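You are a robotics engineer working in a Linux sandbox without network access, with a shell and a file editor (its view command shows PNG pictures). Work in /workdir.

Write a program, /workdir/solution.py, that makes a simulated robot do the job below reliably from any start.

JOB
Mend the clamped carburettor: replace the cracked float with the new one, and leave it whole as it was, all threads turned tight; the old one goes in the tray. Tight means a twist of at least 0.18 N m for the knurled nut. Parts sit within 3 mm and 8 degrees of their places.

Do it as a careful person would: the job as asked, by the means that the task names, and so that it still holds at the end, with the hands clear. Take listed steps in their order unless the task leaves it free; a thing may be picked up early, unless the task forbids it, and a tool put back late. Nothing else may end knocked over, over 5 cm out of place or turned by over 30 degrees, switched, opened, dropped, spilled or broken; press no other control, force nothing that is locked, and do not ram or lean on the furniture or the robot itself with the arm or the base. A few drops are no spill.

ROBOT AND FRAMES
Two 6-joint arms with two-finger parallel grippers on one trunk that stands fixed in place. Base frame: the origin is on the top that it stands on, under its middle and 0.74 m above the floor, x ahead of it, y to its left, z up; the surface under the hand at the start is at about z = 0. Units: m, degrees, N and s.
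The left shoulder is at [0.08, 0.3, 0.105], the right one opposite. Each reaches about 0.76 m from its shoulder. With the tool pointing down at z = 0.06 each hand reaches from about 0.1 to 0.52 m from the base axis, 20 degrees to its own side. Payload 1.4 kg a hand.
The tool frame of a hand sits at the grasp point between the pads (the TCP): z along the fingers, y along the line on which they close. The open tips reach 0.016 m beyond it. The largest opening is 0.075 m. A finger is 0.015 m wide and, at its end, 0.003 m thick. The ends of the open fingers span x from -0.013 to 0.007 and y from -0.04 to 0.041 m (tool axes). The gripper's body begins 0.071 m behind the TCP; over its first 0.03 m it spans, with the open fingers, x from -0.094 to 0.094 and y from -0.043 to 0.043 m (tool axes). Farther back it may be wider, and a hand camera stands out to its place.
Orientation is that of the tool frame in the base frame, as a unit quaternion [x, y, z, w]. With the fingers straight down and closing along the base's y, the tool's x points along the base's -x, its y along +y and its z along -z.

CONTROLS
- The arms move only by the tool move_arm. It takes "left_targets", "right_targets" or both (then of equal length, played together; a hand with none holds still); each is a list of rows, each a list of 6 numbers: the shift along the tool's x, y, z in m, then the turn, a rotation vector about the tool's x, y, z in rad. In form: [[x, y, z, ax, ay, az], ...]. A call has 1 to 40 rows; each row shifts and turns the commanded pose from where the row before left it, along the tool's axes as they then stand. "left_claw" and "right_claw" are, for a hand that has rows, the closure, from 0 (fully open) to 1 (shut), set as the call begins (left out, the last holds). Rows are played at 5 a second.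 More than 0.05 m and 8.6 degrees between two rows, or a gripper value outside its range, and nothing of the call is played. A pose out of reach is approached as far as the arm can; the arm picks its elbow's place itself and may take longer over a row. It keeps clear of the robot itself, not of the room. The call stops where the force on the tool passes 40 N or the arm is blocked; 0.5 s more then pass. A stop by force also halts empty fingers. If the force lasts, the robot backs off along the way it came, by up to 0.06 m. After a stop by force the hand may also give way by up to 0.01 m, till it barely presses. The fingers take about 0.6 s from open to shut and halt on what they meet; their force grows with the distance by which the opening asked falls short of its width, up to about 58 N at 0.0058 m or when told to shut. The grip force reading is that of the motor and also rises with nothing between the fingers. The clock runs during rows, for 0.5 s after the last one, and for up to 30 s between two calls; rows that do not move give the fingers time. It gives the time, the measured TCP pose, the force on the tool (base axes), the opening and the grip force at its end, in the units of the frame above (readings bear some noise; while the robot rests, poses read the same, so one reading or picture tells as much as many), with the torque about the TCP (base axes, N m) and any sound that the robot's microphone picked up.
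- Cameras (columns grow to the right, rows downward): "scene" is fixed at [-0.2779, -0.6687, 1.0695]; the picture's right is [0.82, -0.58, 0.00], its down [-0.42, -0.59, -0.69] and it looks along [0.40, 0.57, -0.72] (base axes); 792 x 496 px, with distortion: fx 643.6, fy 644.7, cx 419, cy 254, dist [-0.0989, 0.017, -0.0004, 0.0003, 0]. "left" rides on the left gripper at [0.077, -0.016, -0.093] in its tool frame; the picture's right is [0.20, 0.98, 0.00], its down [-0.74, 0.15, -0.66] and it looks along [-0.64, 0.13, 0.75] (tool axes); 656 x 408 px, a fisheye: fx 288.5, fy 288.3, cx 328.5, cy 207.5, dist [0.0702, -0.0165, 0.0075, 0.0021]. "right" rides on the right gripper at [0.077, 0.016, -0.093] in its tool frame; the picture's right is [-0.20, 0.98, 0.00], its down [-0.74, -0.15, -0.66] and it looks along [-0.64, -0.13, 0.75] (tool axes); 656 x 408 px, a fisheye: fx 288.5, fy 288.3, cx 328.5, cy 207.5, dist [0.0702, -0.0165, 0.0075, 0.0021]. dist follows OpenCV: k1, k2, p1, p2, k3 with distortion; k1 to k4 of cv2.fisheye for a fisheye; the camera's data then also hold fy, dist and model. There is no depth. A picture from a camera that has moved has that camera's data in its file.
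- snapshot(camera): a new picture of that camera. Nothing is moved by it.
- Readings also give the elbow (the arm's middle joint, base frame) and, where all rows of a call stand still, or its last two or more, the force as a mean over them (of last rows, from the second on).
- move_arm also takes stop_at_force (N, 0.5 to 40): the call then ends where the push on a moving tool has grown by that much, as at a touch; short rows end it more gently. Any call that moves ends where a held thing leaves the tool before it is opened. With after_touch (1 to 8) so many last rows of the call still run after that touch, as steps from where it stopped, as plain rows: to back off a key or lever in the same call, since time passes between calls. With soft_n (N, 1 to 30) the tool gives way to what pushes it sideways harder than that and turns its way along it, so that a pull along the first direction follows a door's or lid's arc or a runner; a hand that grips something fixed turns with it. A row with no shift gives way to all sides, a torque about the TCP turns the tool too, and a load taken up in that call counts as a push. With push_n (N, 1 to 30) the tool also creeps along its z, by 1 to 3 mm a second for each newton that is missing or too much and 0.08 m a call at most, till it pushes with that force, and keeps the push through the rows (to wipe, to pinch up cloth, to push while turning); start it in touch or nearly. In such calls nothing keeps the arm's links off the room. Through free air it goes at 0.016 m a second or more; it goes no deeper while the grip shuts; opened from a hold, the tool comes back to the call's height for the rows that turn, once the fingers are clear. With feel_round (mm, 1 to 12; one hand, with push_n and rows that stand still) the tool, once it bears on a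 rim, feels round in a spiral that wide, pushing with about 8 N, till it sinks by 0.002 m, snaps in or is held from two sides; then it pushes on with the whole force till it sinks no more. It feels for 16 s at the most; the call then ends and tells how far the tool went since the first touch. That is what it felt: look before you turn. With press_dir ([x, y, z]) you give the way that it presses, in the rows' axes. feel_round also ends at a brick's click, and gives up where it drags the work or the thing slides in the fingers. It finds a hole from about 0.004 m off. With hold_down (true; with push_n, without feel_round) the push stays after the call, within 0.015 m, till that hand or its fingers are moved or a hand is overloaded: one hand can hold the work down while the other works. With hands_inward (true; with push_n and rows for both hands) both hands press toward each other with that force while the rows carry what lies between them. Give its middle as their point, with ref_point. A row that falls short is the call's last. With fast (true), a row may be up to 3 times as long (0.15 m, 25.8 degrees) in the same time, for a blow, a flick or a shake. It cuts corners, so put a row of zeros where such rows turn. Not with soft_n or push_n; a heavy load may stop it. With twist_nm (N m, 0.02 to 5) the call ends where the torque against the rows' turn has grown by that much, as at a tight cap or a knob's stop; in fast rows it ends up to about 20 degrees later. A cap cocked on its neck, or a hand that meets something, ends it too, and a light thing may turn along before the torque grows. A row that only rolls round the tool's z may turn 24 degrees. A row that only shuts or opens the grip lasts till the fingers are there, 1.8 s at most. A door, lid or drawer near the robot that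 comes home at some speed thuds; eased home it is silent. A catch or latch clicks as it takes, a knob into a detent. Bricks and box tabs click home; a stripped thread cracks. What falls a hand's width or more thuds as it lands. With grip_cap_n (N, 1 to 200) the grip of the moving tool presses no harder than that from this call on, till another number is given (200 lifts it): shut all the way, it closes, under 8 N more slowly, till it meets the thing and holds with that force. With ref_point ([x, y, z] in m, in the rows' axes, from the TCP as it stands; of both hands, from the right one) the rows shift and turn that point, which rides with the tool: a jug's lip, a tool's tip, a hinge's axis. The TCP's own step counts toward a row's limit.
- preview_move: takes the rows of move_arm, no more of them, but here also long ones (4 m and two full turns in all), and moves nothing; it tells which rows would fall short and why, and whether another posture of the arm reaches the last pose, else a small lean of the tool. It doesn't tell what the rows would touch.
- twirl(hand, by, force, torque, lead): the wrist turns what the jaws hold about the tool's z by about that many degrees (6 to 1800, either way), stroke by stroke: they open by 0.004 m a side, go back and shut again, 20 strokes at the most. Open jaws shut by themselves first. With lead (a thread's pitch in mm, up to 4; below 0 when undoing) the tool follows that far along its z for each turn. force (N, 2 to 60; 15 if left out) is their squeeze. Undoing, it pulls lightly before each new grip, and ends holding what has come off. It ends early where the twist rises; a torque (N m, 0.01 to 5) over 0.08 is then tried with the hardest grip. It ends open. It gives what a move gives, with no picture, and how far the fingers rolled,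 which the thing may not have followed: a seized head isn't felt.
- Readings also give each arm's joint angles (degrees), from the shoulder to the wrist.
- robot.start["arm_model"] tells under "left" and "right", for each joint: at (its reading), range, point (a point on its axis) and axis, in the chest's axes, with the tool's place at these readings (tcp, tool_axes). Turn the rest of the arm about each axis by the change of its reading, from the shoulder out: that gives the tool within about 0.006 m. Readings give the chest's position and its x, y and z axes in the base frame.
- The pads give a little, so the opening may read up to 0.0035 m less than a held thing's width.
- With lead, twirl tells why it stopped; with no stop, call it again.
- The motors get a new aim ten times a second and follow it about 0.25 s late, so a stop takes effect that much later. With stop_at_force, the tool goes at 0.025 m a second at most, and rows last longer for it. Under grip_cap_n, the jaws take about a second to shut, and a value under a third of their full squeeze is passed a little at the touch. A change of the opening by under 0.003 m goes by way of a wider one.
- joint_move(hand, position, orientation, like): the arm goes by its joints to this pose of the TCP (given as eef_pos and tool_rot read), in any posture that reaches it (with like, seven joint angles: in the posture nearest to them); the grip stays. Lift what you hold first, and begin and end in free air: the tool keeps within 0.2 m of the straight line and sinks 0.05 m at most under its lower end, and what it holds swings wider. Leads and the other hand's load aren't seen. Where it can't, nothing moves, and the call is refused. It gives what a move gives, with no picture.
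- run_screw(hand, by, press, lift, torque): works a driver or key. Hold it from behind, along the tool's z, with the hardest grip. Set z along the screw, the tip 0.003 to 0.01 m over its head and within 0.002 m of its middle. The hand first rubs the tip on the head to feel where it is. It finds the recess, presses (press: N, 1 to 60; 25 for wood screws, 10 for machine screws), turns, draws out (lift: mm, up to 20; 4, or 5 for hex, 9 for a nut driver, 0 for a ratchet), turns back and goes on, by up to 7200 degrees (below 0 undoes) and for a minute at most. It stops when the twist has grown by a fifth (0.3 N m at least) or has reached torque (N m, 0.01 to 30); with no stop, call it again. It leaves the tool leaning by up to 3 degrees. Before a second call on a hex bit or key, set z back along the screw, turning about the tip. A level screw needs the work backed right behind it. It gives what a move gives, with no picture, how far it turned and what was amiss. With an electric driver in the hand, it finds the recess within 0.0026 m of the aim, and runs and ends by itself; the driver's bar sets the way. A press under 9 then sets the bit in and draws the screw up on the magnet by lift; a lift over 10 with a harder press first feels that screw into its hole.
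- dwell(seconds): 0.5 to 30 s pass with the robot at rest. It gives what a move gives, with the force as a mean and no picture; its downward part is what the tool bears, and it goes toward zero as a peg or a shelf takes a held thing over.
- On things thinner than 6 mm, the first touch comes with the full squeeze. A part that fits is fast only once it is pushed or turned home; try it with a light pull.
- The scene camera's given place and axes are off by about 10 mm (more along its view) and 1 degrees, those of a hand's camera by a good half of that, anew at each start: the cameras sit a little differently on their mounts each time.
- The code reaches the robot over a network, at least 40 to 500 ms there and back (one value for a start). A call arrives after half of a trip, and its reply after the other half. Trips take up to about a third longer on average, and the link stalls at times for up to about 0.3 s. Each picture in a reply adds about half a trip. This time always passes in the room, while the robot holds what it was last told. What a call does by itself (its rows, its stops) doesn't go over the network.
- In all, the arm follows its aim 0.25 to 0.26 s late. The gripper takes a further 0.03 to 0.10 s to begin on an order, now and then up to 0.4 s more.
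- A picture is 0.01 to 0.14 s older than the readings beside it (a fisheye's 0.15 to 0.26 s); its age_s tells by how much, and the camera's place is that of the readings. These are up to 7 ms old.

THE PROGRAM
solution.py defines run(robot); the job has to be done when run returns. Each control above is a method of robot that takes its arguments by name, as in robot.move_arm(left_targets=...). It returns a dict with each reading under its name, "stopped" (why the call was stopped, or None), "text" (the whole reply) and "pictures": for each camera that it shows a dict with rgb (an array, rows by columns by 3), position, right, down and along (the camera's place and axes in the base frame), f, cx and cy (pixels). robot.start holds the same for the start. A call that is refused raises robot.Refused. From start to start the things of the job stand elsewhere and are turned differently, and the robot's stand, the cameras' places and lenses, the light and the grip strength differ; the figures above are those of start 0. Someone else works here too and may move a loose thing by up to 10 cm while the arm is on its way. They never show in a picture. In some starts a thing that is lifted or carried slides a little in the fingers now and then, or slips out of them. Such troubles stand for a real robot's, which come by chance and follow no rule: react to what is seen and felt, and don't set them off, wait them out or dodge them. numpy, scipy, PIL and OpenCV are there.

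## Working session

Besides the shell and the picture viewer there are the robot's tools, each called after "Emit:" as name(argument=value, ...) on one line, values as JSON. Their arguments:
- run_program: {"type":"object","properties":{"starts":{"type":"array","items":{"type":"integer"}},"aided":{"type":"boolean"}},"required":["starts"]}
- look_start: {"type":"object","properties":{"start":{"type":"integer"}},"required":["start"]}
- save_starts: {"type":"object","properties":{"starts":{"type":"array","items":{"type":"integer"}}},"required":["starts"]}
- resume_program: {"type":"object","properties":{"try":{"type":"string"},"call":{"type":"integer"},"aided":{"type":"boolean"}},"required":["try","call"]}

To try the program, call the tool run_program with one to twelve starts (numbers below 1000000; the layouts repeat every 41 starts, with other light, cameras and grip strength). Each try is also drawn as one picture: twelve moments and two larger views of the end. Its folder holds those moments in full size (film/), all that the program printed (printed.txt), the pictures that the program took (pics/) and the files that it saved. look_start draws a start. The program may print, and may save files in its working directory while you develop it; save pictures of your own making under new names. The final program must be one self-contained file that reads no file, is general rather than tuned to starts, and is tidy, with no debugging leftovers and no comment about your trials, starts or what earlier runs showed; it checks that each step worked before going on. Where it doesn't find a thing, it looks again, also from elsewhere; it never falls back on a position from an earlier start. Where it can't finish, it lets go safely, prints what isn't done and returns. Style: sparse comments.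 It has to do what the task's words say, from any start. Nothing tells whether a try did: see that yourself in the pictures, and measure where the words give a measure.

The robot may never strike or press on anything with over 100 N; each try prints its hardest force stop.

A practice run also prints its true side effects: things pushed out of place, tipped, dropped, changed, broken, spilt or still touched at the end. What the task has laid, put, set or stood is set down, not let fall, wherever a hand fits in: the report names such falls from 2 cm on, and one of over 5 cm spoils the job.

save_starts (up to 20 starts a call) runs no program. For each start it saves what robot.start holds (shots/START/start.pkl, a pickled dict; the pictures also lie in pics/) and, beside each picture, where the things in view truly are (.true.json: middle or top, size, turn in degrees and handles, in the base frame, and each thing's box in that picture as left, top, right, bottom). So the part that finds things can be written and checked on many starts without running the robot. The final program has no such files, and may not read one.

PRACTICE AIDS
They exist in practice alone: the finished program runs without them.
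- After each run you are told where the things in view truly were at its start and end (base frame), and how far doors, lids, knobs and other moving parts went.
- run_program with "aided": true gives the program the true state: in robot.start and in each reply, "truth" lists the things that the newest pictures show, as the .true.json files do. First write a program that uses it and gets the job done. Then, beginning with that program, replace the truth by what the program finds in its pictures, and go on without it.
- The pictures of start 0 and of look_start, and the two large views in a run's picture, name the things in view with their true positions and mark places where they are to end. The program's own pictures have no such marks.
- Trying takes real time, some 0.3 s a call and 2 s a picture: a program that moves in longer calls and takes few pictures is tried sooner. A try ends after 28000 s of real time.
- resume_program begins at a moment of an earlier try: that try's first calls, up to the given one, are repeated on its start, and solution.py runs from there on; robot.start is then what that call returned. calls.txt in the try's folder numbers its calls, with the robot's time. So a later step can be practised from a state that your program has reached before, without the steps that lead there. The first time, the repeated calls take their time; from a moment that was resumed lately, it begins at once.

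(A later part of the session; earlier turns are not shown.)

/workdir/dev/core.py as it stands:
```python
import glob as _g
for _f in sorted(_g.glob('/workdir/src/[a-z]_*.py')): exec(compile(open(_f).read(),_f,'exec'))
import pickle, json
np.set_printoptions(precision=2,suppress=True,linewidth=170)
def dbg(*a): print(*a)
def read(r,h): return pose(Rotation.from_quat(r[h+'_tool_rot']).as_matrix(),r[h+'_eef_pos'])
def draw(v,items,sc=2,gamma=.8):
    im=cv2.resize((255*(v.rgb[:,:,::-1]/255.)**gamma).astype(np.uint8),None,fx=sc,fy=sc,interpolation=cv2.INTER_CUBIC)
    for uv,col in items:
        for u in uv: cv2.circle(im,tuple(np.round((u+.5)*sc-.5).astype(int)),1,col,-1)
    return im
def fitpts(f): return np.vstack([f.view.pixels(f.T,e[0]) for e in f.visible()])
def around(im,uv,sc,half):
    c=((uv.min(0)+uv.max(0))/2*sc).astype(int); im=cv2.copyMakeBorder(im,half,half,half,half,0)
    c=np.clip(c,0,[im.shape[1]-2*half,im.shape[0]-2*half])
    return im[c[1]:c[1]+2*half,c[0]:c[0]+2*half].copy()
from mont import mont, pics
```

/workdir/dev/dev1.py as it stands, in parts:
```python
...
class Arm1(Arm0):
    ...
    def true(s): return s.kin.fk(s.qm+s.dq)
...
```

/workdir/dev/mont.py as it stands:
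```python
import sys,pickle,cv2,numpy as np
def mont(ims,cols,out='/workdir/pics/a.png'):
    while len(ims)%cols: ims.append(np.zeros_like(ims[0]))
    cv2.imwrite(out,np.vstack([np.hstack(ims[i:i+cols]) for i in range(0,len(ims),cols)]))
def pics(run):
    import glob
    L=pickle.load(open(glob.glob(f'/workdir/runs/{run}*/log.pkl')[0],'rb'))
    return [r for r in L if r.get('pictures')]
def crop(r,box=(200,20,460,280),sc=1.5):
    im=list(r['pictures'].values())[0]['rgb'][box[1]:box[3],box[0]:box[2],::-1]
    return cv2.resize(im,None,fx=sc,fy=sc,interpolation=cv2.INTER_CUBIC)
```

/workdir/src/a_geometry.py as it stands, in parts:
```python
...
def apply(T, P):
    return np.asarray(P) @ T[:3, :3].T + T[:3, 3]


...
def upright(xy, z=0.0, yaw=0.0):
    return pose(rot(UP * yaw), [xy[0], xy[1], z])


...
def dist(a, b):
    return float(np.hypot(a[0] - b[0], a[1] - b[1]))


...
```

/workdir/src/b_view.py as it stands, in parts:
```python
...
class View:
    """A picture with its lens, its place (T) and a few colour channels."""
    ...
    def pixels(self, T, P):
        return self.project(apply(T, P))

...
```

View /workdir/start0/pics/000_scene.png

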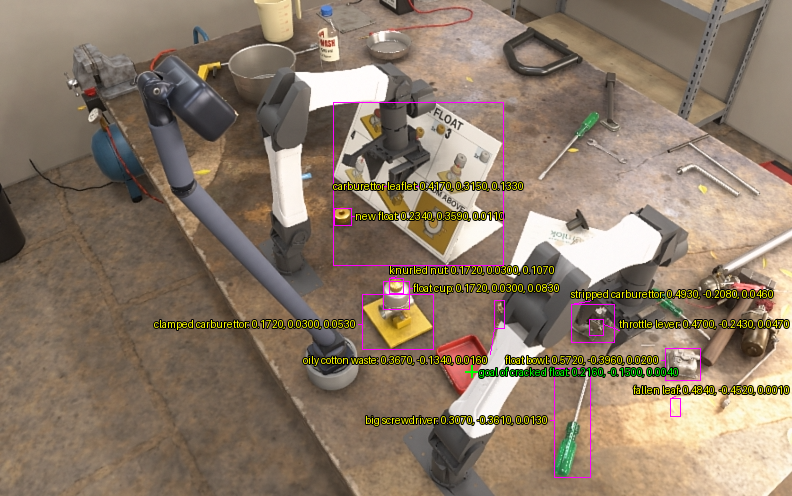

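```bash
cd /workdir/dev; cat > m1.py <<'E'
from core import *
P=pics('010')
print([r['tag'] for r in P])
sel=[r for r in P if r['tag'] not in ('cup','old','bare')]
print(len(sel))
ims=[]
for r in sel:
    im=crop(r,(160,20,500,360),1.0); cv2.putText(im,r['tag'],(5,15),0,.5,(0,255,0),1); ims.append(im)
mont(ims,5)
E
python m1.py; cat ../shots/0/pics/000_scene.true.json; python -c "
import pickle
s=pickle.load(open('/workdir/shots/0/start.pkl','rb'))
print(s['arm_model']); print(s['text'][:3000])"
```

```text
['heldnut', 'heldnut', 'heldnut', 'tablenut', 'tablenut', 'cup', 'cup', 'cup', 'cup', 'cup', 'cup', 'gripcup', 'heldcup', 'heldcup', 'tablecup', 'tablecup', 'old', 'old', 'old', 'old', 'old', 'old', 'gripold', 'heldold', 'heldfloat', 'tablefloat', 'tablefloat', 'bare', 'bare', 'bare', 'bare', 'bare']
15
{"time_s": 0.0, "things": [{"name": "clamped carburettor", "centre": [0.172, 0.03, 0.053], "size": [0.12, 0.1, 0.106], "yaw": -94.0, "tilt": 0, "foot_top_z": [0.0, 0.106], "box": [362, 294, 433, 349]}, {"name": "new float", "centre": [0.234, 0.359, 0.011], "size": [0.041, 0.041, 0.022], "yaw": -141.0, "tilt": 0, "foot_top_z": [0.0, 0.022], "box": [334, 208, 351, 225]}, {"name": "float cup", "centre": [0.172, 0.03, 0.083], "size": [0.052, 0.052, 0.034], "yaw": -94.0, "tilt": 0, "foot_top_z": [0.066, 0.1], "box": [383, 281, 409, 309]}, {"name": "knurled nut", "centre": [0.172, 0.03, 0.107], "size": [0.026, 0.026, 0.015], "yaw": -94.0, "tilt": 0, "foot_top_z": [0.099, 0.115], "box": [389, 278, 403, 293]}, {"name": "scrap", "top": [0.216, -0.15, 0.004], "size": [0.104, 0.084], "yaw": -100.0}, {"name": "idle screw", "centre": [0.483, -0.252, 0.079], "handles": [[0.483, -0.252, 0.084]], "moves": "turns", "axis": [0.0, 0.0, -1.0], "pivot": [0.483, -0.252, 0.07], "now": 180.0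, "shut_open": [0.0, 540.0]}, {"name": "choke knob", "centre": [0.448, -0.218, 0.054], "handles": [[0.443, -0.22, 0.054]], "moves": "slides", "axis": [-0.94, -0.34, 0.0], "now": 0.0, "shut_open": [0.0, 0.013]}, {"name": "carburettor leaflet", "centre": [0.417, 0.315, 0.133], "size": [0.42, 0.193, 0.265], "yaw": -83.0, "tilt": 0, "foot_top_z": [0.0, 0.265], "box": [333, 102, 503, 265]}, {"name": "throttle lever", "centre": [0.47, -0.243, 0.047], "handles": [[0.466, -0.252, 0.058]], "moves": "turns", "axis": [-0.94, -0.34, 0.0], "pivot": [0.5, -0.229, 0.044], "now": -0.0, "shut_open": [0.0, 75.0], "box": [589, 319, 603, 335]}, {"name": "stripped carburettor", "centre": [0.493, -0.208, 0.046], "size": [0.102, 0.088, 0.091], "yaw": -70.0, "tilt": 0, "foot_top_z": [0.0, 0.091], "box": [571, 304, 614, 342]}, {"name": "oily cotton waste", "centre": [0.367, -0.134, 0.016], "corners": [[0.412, -0.12, 0.008], [0.368, -0.072, 0.02], [0.335, -0.184, 0.01], [0.362, -0.196, 0.014]], "top_z": 0.039, "box": [494, 300, 504, 328]}, {"name": "float pin", "centre": [0.553, -0.324, 0.001], "size": [0.03, 0.003, 0.003], "yaw": -37.0, "tilt": 0, "foot_top_z": [0.0, 0.003]}, {"name": "jet needle", "centre": [0.57, -0.289, 0.001], "size": [0.056, 0.003, 0.003], "yaw": -44.0, "tilt": 1, "foot_top_z": [-0.001, 0.003]}, {"name": "big screwdriver", "centre": [0.307, -0.361, 0.013], "size": [0.236, 0.03, 0.026], "yaw": 33.0, "tilt": 0, "foot_top_z": [0.0, 0.026], "box": [554, 368, 590, 477]}, {"name": "fallen leaf", "centre": [0.484, -0.452, 0.001], "size": [0.038, 0.013, 0.002], "yaw": -120.0, "tilt": 0, "foot_top_z": [0.0, 0.002], "box": [670, 398, 680, 416]}, {"name": "float bowl", "centre": [0.572, -0.396, 0.02], "size": [0.061, 0.059, 0.04], "yaw": -48.0, "tilt": 0, "foot_top_z": [0.0, 0.04], "box":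 [665, 348, 700, 380]}]}{'left': {'at': [0.76, 3.65, 0.0, 99.99, 75.38, 88.95, 1.21], 'range': [[-148.0, 173.0], [-88.0, 118.0], [0.0, 0.0], [2.0, 175.0], [-88.0, 88.0], [2.0, 178.0], [-118.0, 118.0]], 'point': [[0.06, 0.3, -0.0409], [0.08, 0.2997, 0.0], [0.08, 0.2997, 0.0], [0.0968, 0.2995, 0.2635], [0.349, 0.2962, 0.264], [0.3898, 0.2956, 0.1907], [0.3509, 0.2955, 0.1548]], 'axis': [[0.0, 0.0, -1.0], [0.0132, 0.9999, 0.0], [0.0, 0.0, 0.0], [0.0132, 0.9999, 0.0], [0.0132, 0.9999, 0.0], [0.9998, -0.0132, 0.0171], [-0.0168, 0.0185, 0.9997]], 'slides': [False, False, False, False, False, False, False], 'tcp': [0.3091, 0.2927, 0.0231], 'tool_axes': [[-0.9998, -0.008, -0.0167], [-0.0077, 0.9998, -0.0186], [0.0168, -0.0185, -0.9997]]}, 'right': {'at': [0.56, 25.64, 0.0, 73.69, 80.96, 88.84, 0.8], 'range': [[-148.0, 173.0], [-88.0, 118.0], [0.0, 0.0], [2.0, 175.0], [-88.0, 88.0], [2.0, 178.0], [-118.0, 118.0]], 'point': [[0.06, -0.3, -0.0409], [0.08, -0.2998, 0.0], [0.08, -0.2998, 0.0], [0.1942, -0.2987, 0.238], [0.4457, -0.2962, 0.2575], [0.4848, -0.2959, 0.1833], [0.4451, -0.2955, 0.1482]], 'axis': [[0.0, 0.0, 1.0], [-0.0098, 1.0, 0.0], [0.0, 0.0, 0.0], [-0.0098, 1.0, 0.0], [-0.0098, 1.0, 0.0], [-0.9999, -0.0098, 0.005], [-0.0052, 0.0203, -0.9998]], 'slides': [False, False, False, False, False, False, False], 'tcp': [0.4005, -0.2927, 0.0175], 'tool_axes': [[-1.0, 0.0042, 0.0053], [0.0043, 0.9998, 0.0202], [-0.0052, 0.0203, -0.9998]]}}
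time_s: 0.0
left_eef_pos: [0.3093, 0.2927, 0.1281]
left_tool_rot: [-0.004, 1.0, -0.009, 0.009]
left_ft_force: [-0.8, 1.0, 0.4]
left_wrist_torque: [-0.01, 0.0, 0.0]
left_width: 0.0745
left_grip_force: 0.0
left_joint angles: [0.8, 3.6, 0.0, 100.0, 75.4, 89.0, 1.2]
left_elbow: [0.0977, 0.3016, 0.3659]
right_eef_pos: [0.4004, -0.2927, 0.1226]
right_tool_rot: [0.002, 1.0, 0.01, -0.002]
right_ft_force: [0.4, -1.1, 0.3]
right_wrist_torque: [0.0, 0.01, -0.01]
right_width: 0.0749
right_grip_force: 0.1
right_joint angles: [0.6, 25.6, 0.0, 73.7, 81.0, 88.8, 0.8]
right_elbow: [0.1916, -0.2953, 0.3431]
chest position: [-0.0001, -0.0, 0.105]
chest axes: [[1.0, 0.0, 0.0], [0.0, 1.0, 0.0], [0.0, 0.0, 1.0]]Traceback (most recent call last):
  File "/workdir/dev/m1.py", line 8, in <module>
    im=crop(r,(160,20,500,360),1.0); cv2.putText(im,r['tag'],(5,15),0,.5,(0,255,0),1); ims.append(im)
       ^^^^
NameError: name 'crop' is not defined
```

View /workdir/pics/a.png

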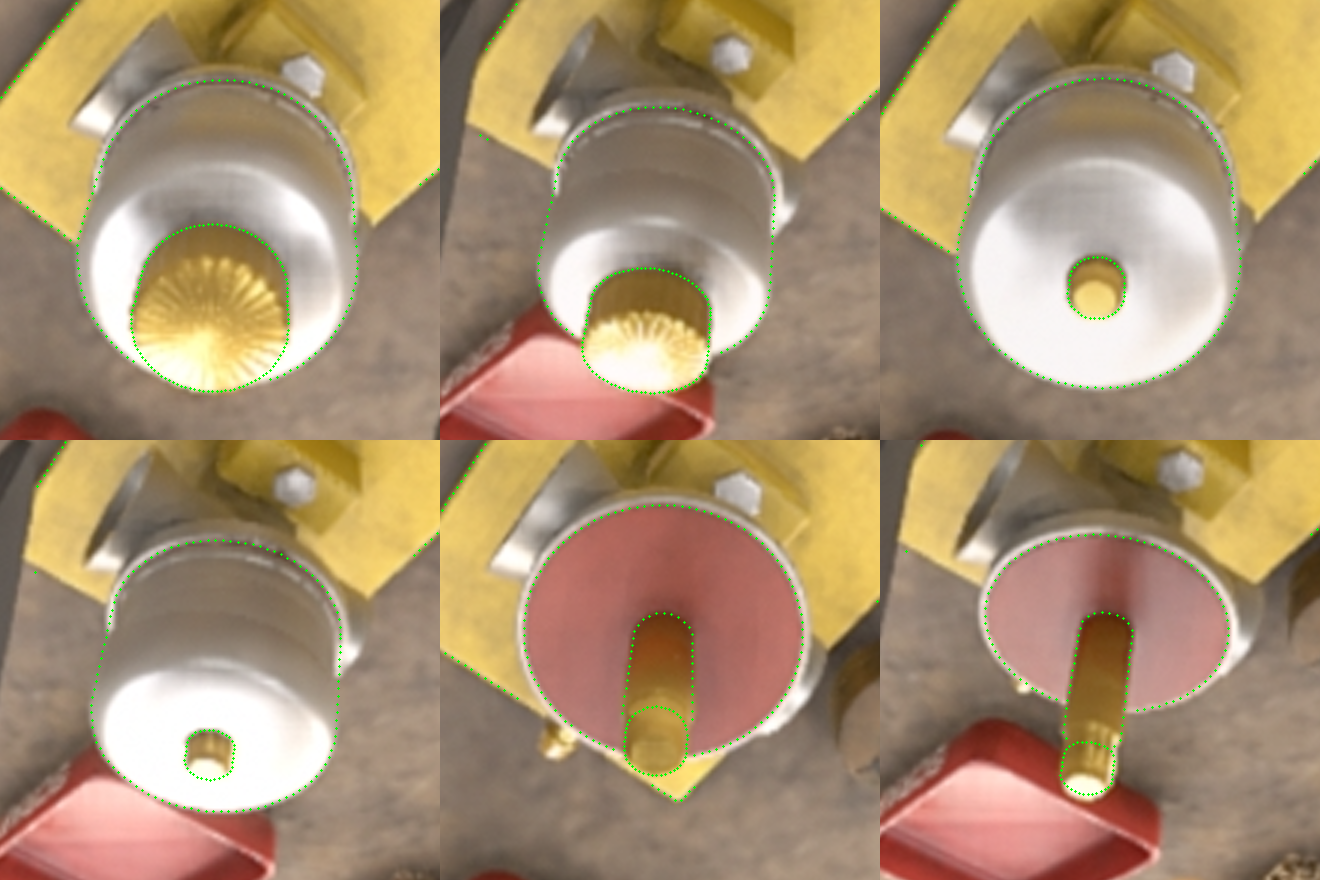

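```bash
cd /workdir/dev; sed -i 's/^from mont import mont, pics/from mont import mont, pics, crop/' core.py; python m1.py
```

```text
['heldnut', 'heldnut', 'heldnut', 'tablenut', 'tablenut', 'cup', 'cup', 'cup', 'cup', 'cup', 'cup', 'gripcup', 'heldcup', 'heldcup', 'tablecup', 'tablecup', 'old', 'old', 'old', 'old', 'old', 'old', 'gripold', 'heldold', 'heldfloat', 'tablefloat', 'tablefloat', 'bare', 'bare', 'bare', 'bare', 'bare']
15
```

View /workdir/pics/a.png

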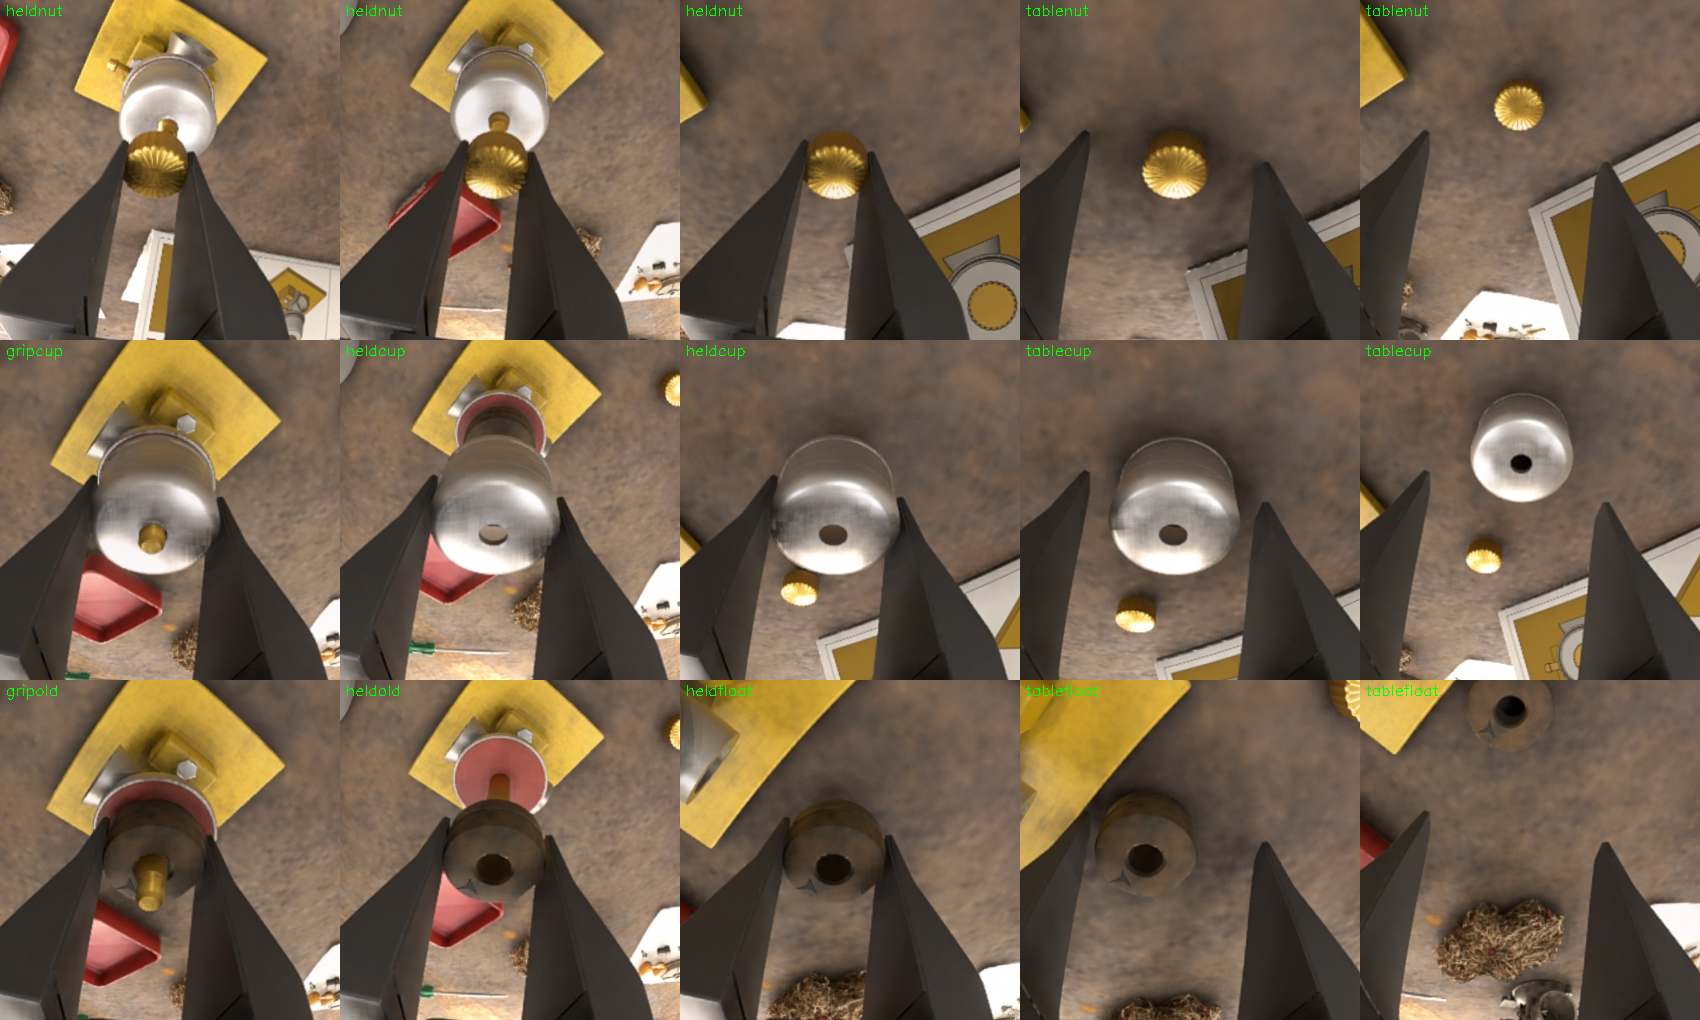

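```bash
cd /workdir/dev; cat > st.py <<'E'
from core import *
def truth(s):
    d={}
    for c in ('scene','left','right'):
        for t in json.load(open(f'/workdir/shots/{s}/pics/000_{c}.true.json'))['things']: d[t['name']]=t
    return d
def start(s): return pickle.load(open(f'/workdir/shots/{s}/start.pkl','rb'))
if __name__=='__main__':
  mins={}
  for s in range(41):
    d=truth(s)
    c=np.array(d['clamped carburettor']['centre']); 
    f=np.array(d['new float']['centre']) if 'new float' in d else np.full(3,np.nan)
    t=np.array(d['scrap']['top']); L=d['carburettor leaflet']
    TL=upright(L['centre'],0,L['yaw']*DEG)
    lf=apply(inv(TL),f); lc=apply(inv(TL),c)
    bl,br=(.06,.3),(.06,-.3)
    print(s,'carb',c[:2],'dL %.2f dR %.2f'%(dist(c,bl),dist(c,br)),'float',f[:2],'dL %.2f dR %.2f'%(dist(f,bl),dist(f,br)),'tray',t[:2],'dL %.2f dR %.2f'%(dist(t,bl),dist(t,br)),'c-t %.2f f-t %.2f'%(dist(c,t),dist(f,t)),'leaf f',(lf[:2]+[0,.0965]),'c',(lc[:2]+[0,.0965]))
    for n,t in d.items():
        p=t.get('centre',t.get('top')); mins.setdefault(n,[]).append(p)
  for n,v in mins.items(): v=np.array(v); print(n,len(v),v.min(0),v.max(0))
E
python st.py; grep -i "knurled" ../runs/010_start0/printed.txt | head -5; ls ../runs/010_start0
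```

```text
0 carb [0.17 0.03] dL 0.29 dR 0.35 float [0.23 0.36] dL 0.18 dR 0.68 tray [ 0.22 -0.15] dL 0.48 dR 0.22 c-t 0.19 f-t 0.51 leaf f [-0.07 -0.08] c [ 0.25 -0.18]
1 carb [0.2  0.03] dL 0.31 dR 0.36 float [0.17 0.23] dL 0.13 dR 0.55 tray [ 0.22 -0.24] dL 0.56 dR 0.18 c-t 0.26 f-t 0.48 leaf f [-0.02 -0.13] c [ 0.19 -0.1 ]
2 carb [0.15 0.01] dL 0.30 dR 0.32 float [ 0.38 -0.06] dL 0.48 dR 0.40 tray [ 0.23 -0.16] dL 0.49 dR 0.22 c-t 0.18 f-t 0.18 leaf f [0.33 0.05] c [ 0.26 -0.18]
    {'name': 'knurled nut', 'centre': [0.172, 0.03, 0.113], 'size': [0.026, 0.026, 0.015], 'yaw': 164.0, 'tilt': 0, 'foot_top_z': [0.105, 0.121]}
    {'name': 'knurled nut', 'centre': [0.173, 0.028, 0.118], 'size': [0.026, 0.026, 0.015], 'yaw': -36.0, 'tilt': 1, 'foot_top_z': [0.11, 0.126]}
    {'name': 'knurled nut', 'centre': [0.272, 0.131, 0.008], 'size': [0.026, 0.026, 0.015], 'yaw': -88.0, 'tilt': 1, 'foot_top_z': [0.0, 0.016]}
    {'name': 'knurled nut', 'centre': [0.272, 0.131, 0.008], 'size': [0.026, 0.026, 0.015], 'yaw': -88.0, 'tilt': 0, 'foot_top_z': [0.0, 0.015]}
calls.txt
film
film.png
log.pkl
pics
printed.txt
solution.pyTraceback (most recent call last):
  File "/workdir/dev/st.py", line 14, in <module>
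    t=np.array(d['scrap']['top']); L=d['carburettor leaflet']
               ~^^^^^^^^^
KeyError: 'scrap'
```

```bash
cd /workdir/dev; sed -i "s/t=np.array(d\['scrap'\]\['top'\]);/t=np.array(tray(s)[0]);/" st.py; python - <<'E'
import re
s=open('st.py').read()
s=s.replace("def start(s)","""def tray(s):
    for k in (s,s+41,s-41):
        if 0<=k<60:
            d=truth(k)
            if 'scrap' in d: return d['scrap']['top'],d['scrap']['yaw']
            if 'tray' in d: return d['tray']['centre'],d['tray']['yaw']
    return [np.nan]*3,0
def start(s)""")
open('st.py','w').write(s)
E
python st.py
```

```text
0 carb [0.17 0.03] dL 0.29 dR 0.35 float [0.23 0.36] dL 0.18 dR 0.68 tray [ 0.22 -0.15] dL 0.48 dR 0.22 c-t 0.19 f-t 0.51 leaf f [-0.07 -0.08] c [ 0.25 -0.18]
1 carb [0.2  0.03] dL 0.31 dR 0.36 float [0.17 0.23] dL 0.13 dR 0.55 tray [ 0.22 -0.24] dL 0.56 dR 0.18 c-t 0.26 f-t 0.48 leaf f [-0.02 -0.13] c [ 0.19 -0.1 ]
2 carb [0.15 0.01] dL 0.30 dR 0.32 float [ 0.38 -0.06] dL 0.48 dR 0.40 tray [ 0.23 -0.16] dL 0.49 dR 0.22 c-t 0.18 f-t 0.18 leaf f [0.33 0.05] c [ 0.26 -0.18]
3 carb [0.17 0.06] dL 0.26 dR 0.37 float [0.17 0.2 ] dL 0.15 dR 0.51 tray [nan nan] dL nan dR nan c-t nan f-t nan leaf f [ 0.18 -0.1 ] c [ 0.32 -0.07]
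4 carb [0.09 0.12] dL 0.18 dR 0.42 float [0.22 0.25] dL 0.17 dR 0.57 tray [ 0.23 -0.06] dL 0.40 dR 0.29 c-t 0.23 f-t 0.31 leaf f [ 0.05 -0.12] c [ 0.14 -0.28]
5 carb [ 0.13 -0.04] dL 0.34 dR 0.27 float [0.24 0.09] dL 0.28 dR 0.43 tray [ 0.21 -0.21] dL 0.53 dR 0.18 c-t 0.20 f-t 0.30 leaf f [ 0.14 -0.06] c [ 0.28 -0.16]
6 carb [0.15 0.04] dL 0.28 dR 0.35 float [0.32 0.09] dL 0.34 dR 0.47 tray [ 0.17 -0.13] dL 0.45 dR 0.20 c-t 0.17 f-t 0.27 leaf f [0.29 0.06] c [ 0.37 -0.1 ]
7 carb [0.23 0.01] dL 0.34 dR 0.35 float [0.29 0.13] dL 0.28 dR 0.49 tray [ 0.17 -0.2 ] dL 0.52 dR 0.15 c-t 0.21 f-t 0.35 leaf f [ 0.09 -0.04] c [ 0.21 -0.11]Traceback (most recent call last):
  File "/workdir/dev/st.py", line 21, in <module>
    t=np.array(tray(s)[0]); L=d['carburettor leaflet']
                              ~^^^^^^^^^^^^^^^^^^^^^^^
KeyError: 'carburettor leaflet'
```

```bash
cd /workdir/dev; sed -i "s/L=d\['carburettor leaflet'\]/L=d.get('carburettor leaflet',dict(centre=[np.nan]*3,yaw=0))/" st.py; python st.py | tail -n +9
```

```text
8 carb [0.16 0.07] dL 0.26 dR 0.38 float [0.17 0.23] dL 0.13 dR 0.54 tray [ 0.16 -0.16] dL 0.47 dR 0.17 c-t 0.23 f-t 0.40 leaf f [nan nan] c [nan nan]
9 carb [ 0.24 -0.12] dL 0.46 dR 0.26 float [0.25 0.02] dL 0.34 dR 0.37 tray [ 0.23 -0.33] dL 0.66 dR 0.17 c-t 0.22 f-t 0.35 leaf f [nan nan] c [nan nan]
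10 carb [0.23 0.01] dL 0.34 dR 0.35 float [0.25 0.17] dL 0.22 dR 0.51 tray [ 0.18 -0.18] dL 0.50 dR 0.17 c-t 0.19 f-t 0.36 leaf f [ 0.07 -0.08] c [ 0.24 -0.09]
11 carb [ 0.22 -0.1 ] dL 0.43 dR 0.25 float [0.25 0.03] dL 0.33 dR 0.38 tray [ 0.22 -0.25] dL 0.58 dR 0.17 c-t 0.16 f-t 0.29 leaf f [ 0.17 -0.07] c [ 0.3 -0.1]
12 carb [0.17 0.04] dL 0.28 dR 0.35 float [0.21 0.19] dL 0.19 dR 0.51 tray [ 0.18 -0.11] dL 0.43 dR 0.23 c-t 0.15 f-t 0.30 leaf f [ 0.14 -0.12] c [ 0.28 -0.17]
13 carb [0.2  0.03] dL 0.30 dR 0.36 float [0.25 0.19] dL 0.22 dR 0.53 tray [ 0.18 -0.2 ] dL 0.52 dR 0.16 c-t 0.23 f-t 0.40 leaf f [ 0.04 -0.08] c [ 0.21 -0.13]
14 carb [0.15 0.01] dL 0.30 dR 0.33 float [0.22 0.17] dL 0.21 dR 0.49 tray [ 0.21 -0.2 ] dL 0.52 dR 0.18 c-t 0.22 f-t 0.37 leaf f [ 0.04 -0.13] c [ 0.18 -0.22]
15 carb [ 0.22 -0.03] dL 0.37 dR 0.31 float [0.24 0.16] dL 0.23 dR 0.50 tray [ 0.18 -0.22] dL 0.53 dR 0.15 c-t 0.19 f-t 0.38 leaf f [ 0.11 -0.08] c [ 0.31 -0.09]
16 carb [0.18 0.  ] dL 0.32 dR 0.33 float [0.15 0.14] dL 0.18 dR 0.45 tray [ 0.17 -0.15] dL 0.47 dR 0.18 c-t 0.16 f-t 0.30 leaf f [nan nan] c [nan nan]
17 carb [ 0.24 -0.01] dL 0.36 dR 0.34 float [0.22 0.25] dL 0.17 dR 0.57 tray [ 0.18 -0.23] dL 0.55 dR 0.14 c-t 0.23 f-t 0.48 leaf f [-0.03 -0.11] c [ 0.23 -0.11]
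18 carb [0.2 0. ] dL 0.33 dR 0.33 float [0.19 0.19] dL 0.17 dR 0.51 tray [ 0.21 -0.26] dL 0.58 dR 0.16 c-t 0.26 f-t 0.45 leaf f [ 0.02 -0.13] c [ 0.2  -0.14]
19 carb [0.25 0.03] dL 0.33 dR 0.38 float [0.21 0.14] dL 0.22 dR 0.46 tray [ 0.18 -0.12] dL 0.44 dR 0.22 c-t 0.16 f-t 0.26 leaf f [ 0.17 -0.16] c [ 0.29 -0.15]
20 carb [0.15 0.04] dL 0.27 dR 0.35 float [0.25 0.2 ] dL 0.21 dR 0.53 tray [ 0.18 -0.14] dL 0.46 dR 0.19 c-t 0.19 f-t 0.35 leaf f [ 0.15 -0.09] c [ 0.3  -0.19]
21 carb [0.24 0.  ] dL 0.35 dR 0.35 float [0.25 0.18] dL 0.22 dR 0.52 tray [ 0.23 -0.24] dL 0.57 dR 0.18 c-t 0.24 f-t 0.42 leaf f [ 0.05 -0.09] c [ 0.23 -0.1 ]
22 carb [ 0.19 -0.01] dL 0.34 dR 0.32 float [0.2  0.21] dL 0.17 dR 0.53 tray [ 0.21 -0.23] dL 0.55 dR 0.17 c-t 0.22 f-t 0.44 leaf f [ 0.   -0.14] c [ 0.22 -0.18]
23 carb [0.19 0.15] dL 0.20 dR 0.47 float [ 0.2  -0.03] dL 0.36 dR 0.30 tray [ 0.2 -0.2] dL 0.52 dR 0.18 c-t 0.35 f-t 0.17 leaf f [ 0.15 -0.12] c [-0.03 -0.13]
24 carb [ 0.21 -0.07] dL 0.40 dR 0.28 float [0.25 0.1 ] dL 0.28 dR 0.44 tray [ 0.21 -0.24] dL 0.56 dR 0.16 c-t 0.17 f-t 0.34 leaf f [ 0.05 -0.08] c [ 0.21 -0.14]
25 carb [ 0.15 -0.14] dL 0.46 dR 0.18 float [ 0.19 -0.01] dL 0.33 dR 0.32 tray [ 0.33 -0.19] dL 0.56 dR 0.29 c-t 0.18 f-t 0.23 leaf f [ 0.17 -0.12] c [ 0.31 -0.15]
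26 carb [0.18 0.08] dL 0.25 dR 0.40 float [0.18 0.22] dL 0.14 dR 0.54 tray [ 0.23 -0.08] dL 0.42 dR 0.28 c-t 0.17 f-t 0.31 leaf f [ 0.07 -0.11] c [ 0.22 -0.12]
27 carb [0.11 0.14] dL 0.16 dR 0.45 float [0.32 0.04] dL 0.37 dR 0.43 tray [ 0.23 -0.16] dL 0.49 dR 0.22 c-t 0.32 f-t 0.22 leaf f [0.27 0.03] c [ 0.16 -0.18]
28 carb [0.12 0.12] dL 0.19 dR 0.42 float [0.28 0.21] dL 0.24 dR 0.55 tray [ 0.29 -0.01] dL 0.39 dR 0.37 c-t 0.21 f-t 0.22 leaf f [ 0.12 -0.05] c [ 0.21 -0.22]
29 carb [ 0.2  -0.04] dL 0.37 dR 0.30 float [0.24 0.27] dL 0.19 dR 0.60 tray [ 0.2  -0.22] dL 0.54 dR 0.16 c-t 0.19 f-t 0.50 leaf f [-0.04 -0.08] c [ 0.27 -0.13]
30 carb [0.16 0.09] dL 0.23 dR 0.41 float [0.27 0.07] dL 0.31 dR 0.43 tray [ 0.18 -0.13] dL 0.45 dR 0.21 c-t 0.22 f-t 0.22 leaf f [ 0.25 -0.05] c [ 0.22 -0.16]
31 carb [ 0.23 -0.01] dL 0.36 dR 0.34 float [0.21 0.15] dL 0.21 dR 0.48 tray [nan nan] dL nan dR nan c-t nan f-t nan leaf f [ 0.06 -0.12] c [ 0.22 -0.1 ]
32 carb [0.22 0.01] dL 0.33 dR 0.35 float [0.17 0.25] dL 0.12 dR 0.56 tray [ 0.17 -0.24] dL 0.55 dR 0.13 c-t 0.26 f-t 0.49 leaf f [ 0.04 -0.16] c [ 0.27 -0.09]
33 carb [0.22 0.06] dL 0.28 dR 0.40 float [0.18 0.21] dL 0.15 dR 0.53 tray [ 0.19 -0.14] dL 0.46 dR 0.21 c-t 0.20 f-t 0.35 leaf f [ 0.13 -0.14] c [ 0.28 -0.11]
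34 carb [0.17 0.03] dL 0.29 dR 0.35 float [0.25 0.2 ] dL 0.22 dR 0.53 tray [ 0.19 -0.21] dL 0.53 dR 0.16 c-t 0.24 f-t 0.41 leaf f [ 0.   -0.08] c [ 0.16 -0.19]
35 carb [0.09 0.14] dL 0.16 dR 0.45 float [0.2 0.1] dL 0.24 dR 0.43 tray [ 0.25 -0.12] dL 0.46 dR 0.26 c-t 0.31 f-t 0.23 leaf f [ 0.15 -0.12] c [ 0.11 -0.22]
36 carb [0.21 0.12] dL 0.23 dR 0.45 float [ 0.23 -0.  ] dL 0.35 dR 0.34 tray [ 0.21 -0.14] dL 0.46 dR 0.22 c-t 0.26 f-t 0.14 leaf f [ 0.36 -0.11] c [ 0.23 -0.12]
37 carb [0.14 0.12] dL 0.20 dR 0.42 float [ 0.23 -0.01] dL 0.36 dR 0.34 tray [ 0.18 -0.14] dL 0.45 dR 0.20 c-t 0.25 f-t 0.14 leaf f [ 0.32 -0.05] c [ 0.19 -0.14]
38 carb [0.16 0.07] dL 0.25 dR 0.38 float [0.28 0.31] dL 0.22 dR 0.65 tray [ 0.18 -0.13] dL 0.45 dR 0.21 c-t 0.20 f-t 0.45 leaf f [ 0.02 -0.05] c [ 0.25 -0.17]
39 carb [0.13 0.16] dL 0.16 dR 0.46 float [0.25 0.18] dL 0.23 dR 0.52 tray [ 0.2  -0.11] dL 0.43 dR 0.24 c-t 0.28 f-t 0.30 leaf f [ 0.16 -0.07] c [ 0.19 -0.2 ]
40 carb [0.22 0.03] dL 0.32 dR 0.36 float [0.26 0.23] dL 0.22 dR 0.57 tray [ 0.21 -0.19] dL 0.51 dR 0.19 c-t 0.21 f-t 0.42 leaf f [ 0.   -0.07] c [ 0.21 -0.09]
clamped carburettor 41 [ 0.09 -0.14  0.05] [0.25 0.16 0.05]
new float 41 [ 0.15 -0.06  0.01] [0.38 0.36 0.01]
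float cup 41 [ 0.09 -0.14  0.08] [0.25 0.16 0.08]
knurled nut 41 [ 0.09 -0.14  0.11] [0.25 0.16 0.11]
scrap 37 [ 0.16 -0.33  0.  ] [ 0.33 -0.01  0.  ]
idle screw 38 [ 0.43 -0.45  0.08] [ 0.48 -0.25  0.08]
choke knob 40 [ 0.4  -0.42  0.05] [ 0.45 -0.22  0.05]
carburettor leaflet 38 [0.37 0.13 0.13] [0.43 0.37 0.13]
throttle lever 41 [ 0.42 -0.44  0.05] [ 0.47 -0.24  0.05]
stripped carburettor 41 [ 0.44 -0.41  0.05] [ 0.49 -0.21  0.05]
oily cotton waste 41 [ 0.32 -0.33  0.02] [ 0.37 -0.13  0.02]
float pin 15 [ 0.5  -0.37  0.  ] [ 0.55 -0.32  0.  ]
jet needle 20 [ 0.52 -0.39  0.  ] [ 0.57 -0.29  0.  ]
big screwdriver 16 [ 0.31 -0.41  0.01] [ 0.31 -0.36  0.01]
fallen leaf 13 [ 0.48 -0.45  0.  ] [ 0.48 -0.45  0.  ]
float bowl 13 [ 0.57 -0.4   0.02] [ 0.57 -0.4   0.02]
pilot jet 21 [ 0.45 -0.36  0.08] [ 0.49 -0.27  0.08]
bowl screw 29 [ 0.46 -0.29  0.  ] [ 0.56 -0.09  0.  ]
twin float 20 [ 0.55 -0.3   0.01] [ 0.55 -0.2   0.01]
tray 3 [ 0.22 -0.24  0.01] [ 0.33 -0.19  0.01]
pebble 18 [0.16 0.35 0.  ] [0.21 0.55 0.  ]
sweet wrapper 12 [0.18 0.36 0.  ] [0.23 0.56 0.  ]
plunger nut 19 [ 0.53 -0.26  0.01] [ 0.53 -0.16  0.01]
```

```bash
cd /workdir/dev; python - <<'E'
from st import *
ims=[cv2.imread(f'/workdir/shots/{s}/pics/000_scene.png') for s in (8,9,16,3,31,27)]
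mont(ims,2)
ims=[cv2.imread(f'/workdir/shots/{s}/pics/000_{h}.png') for s in (8,9,16,31) for h in ('left','right')]
mont(ims,2,'/workdir/pics/b.png')
E
```

```text
(no output)
```

View /workdir/pics/a.png

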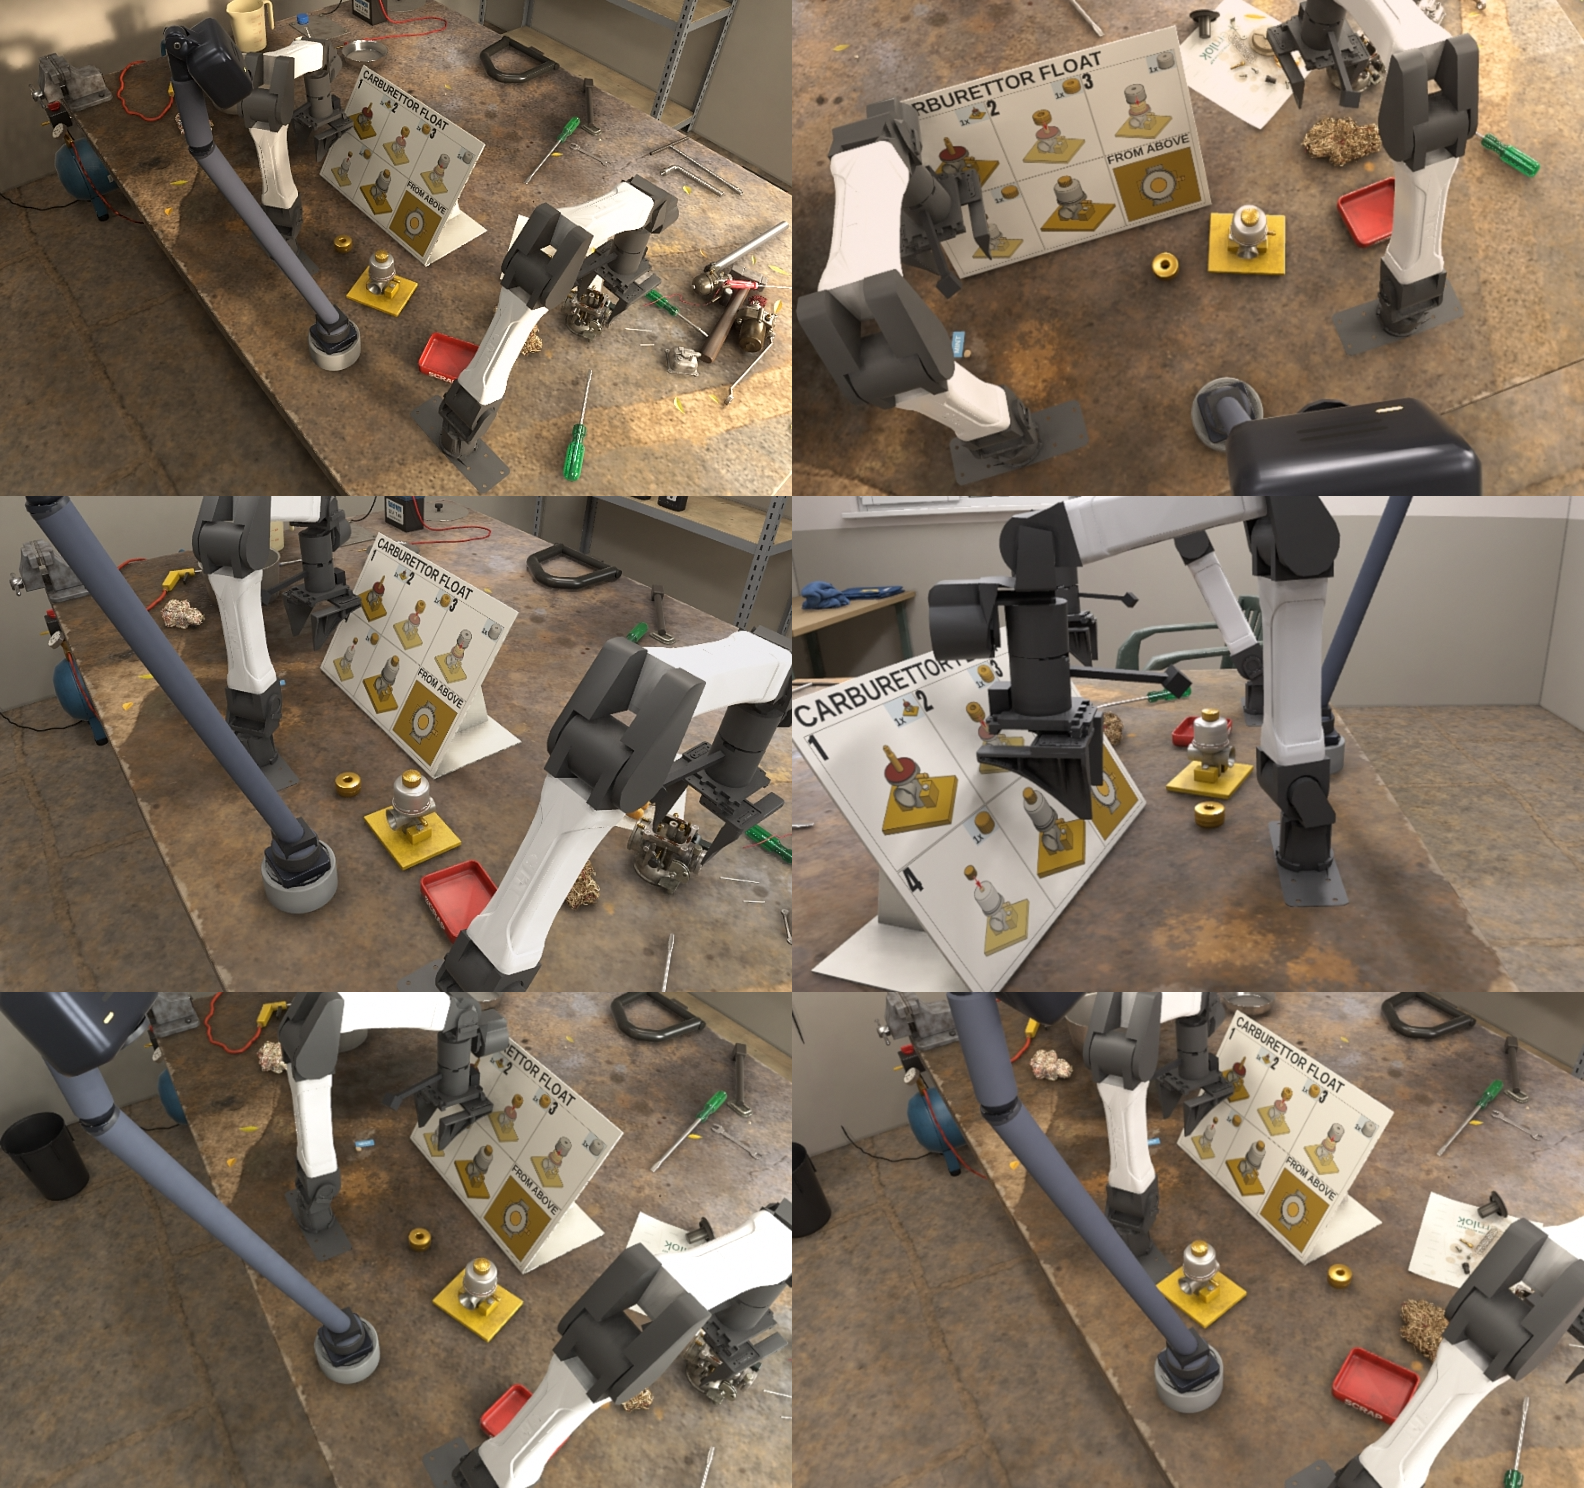

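View /workdir/pics/b.png

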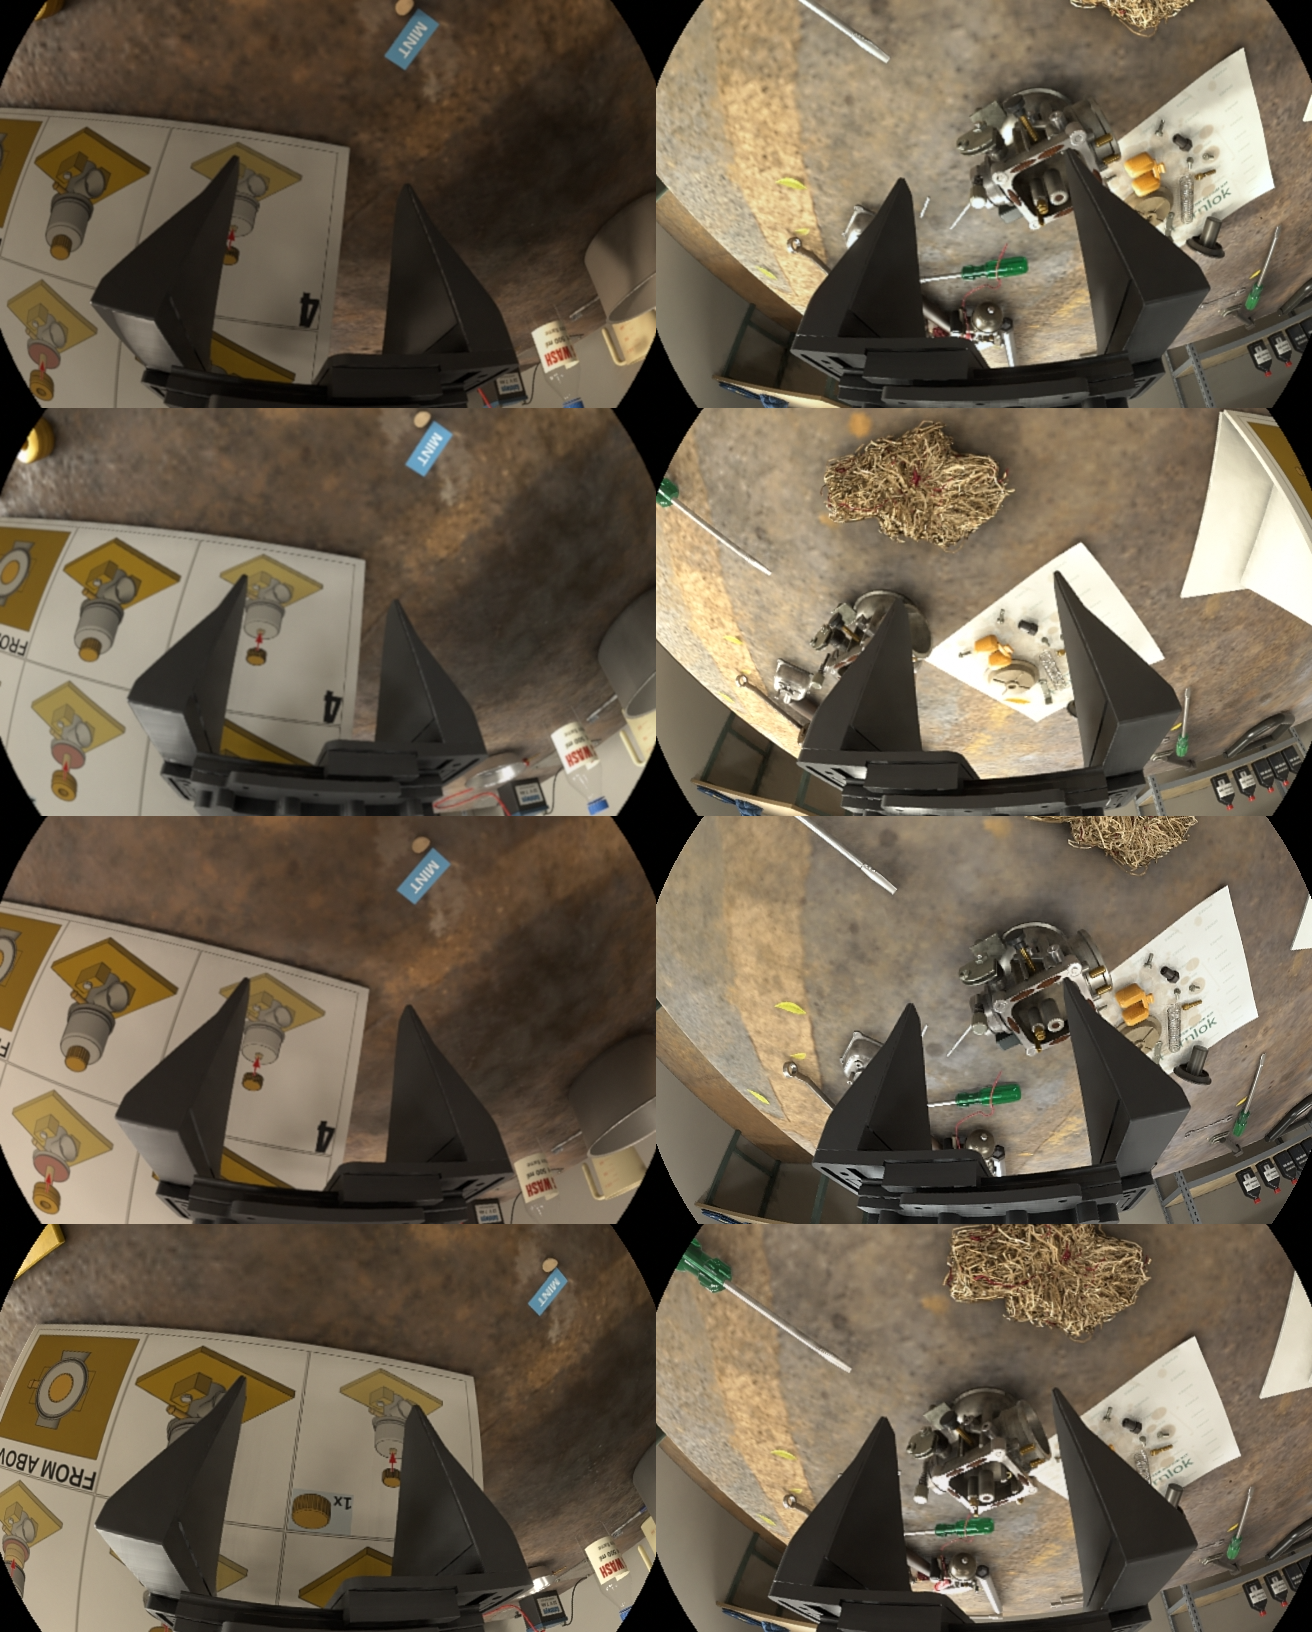

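```bash
cd /workdir/dev; python - <<'E'
from st import *
from scipy.optimize import least_squares
# leaflet face geometry: draw a guess over true poses
ims=[]
for s in (3,27,31,0):
    st=start(s); d=truth(s); L=d['carburettor leaflet']; TL=upright(L['centre'],0,L['yaw']*DEG)
    for cam in ('scene','left'):
        v=View(st['pictures'][cam])
        P=np.array([(-.21,-.0965,0.002),(.21,-.0965,0.002),(.21,.0965,.265),(-.21,.0965,.265)])
        T=inv(v.T)@TL
        Q=np.vstack([np.linspace(P[i],P[(i+1)%4],40) for i in range(4)])
        im=draw(v,[(v.pixels(T,Q),(0,255,0))],1); ims.append(cv2.resize(im,(792,496)))
mont(ims,2)
print([t for s in range(60) for t in truth(s).values() if t['name']=='tray'])
E
```

```text
[{'name': 'tray', 'centre': [0.224, -0.238, 0.012], 'size': [0.11, 0.09, 0.024], 'yaw': -115.0, 'tilt': 0, 'foot_top_z': [0.0, 0.024], 'box': [213, -139, 444, -98]}, {'name': 'tray', 'centre': [0.229, -0.24, 0.012], 'size': [0.11, 0.09, 0.024], 'yaw': -90.0, 'tilt': 0, 'foot_top_z': [0.0, 0.024], 'box': [215, -141, 478, -53]}, {'name': 'tray', 'centre': [0.332, -0.194, 0.012], 'size': [0.11, 0.09, 0.024], 'yaw': 143.0, 'tilt': 0, 'foot_top_z': [0.0, 0.024], 'box': [354, -108, 569, 111]}, {'name': 'tray', 'centre': [0.224, -0.238, 0.012], 'size': [0.11, 0.09, 0.024], 'yaw': -115.0, 'tilt': 0, 'foot_top_z': [0.0, 0.024], 'box': [199, -140, 443, -73]}]
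```

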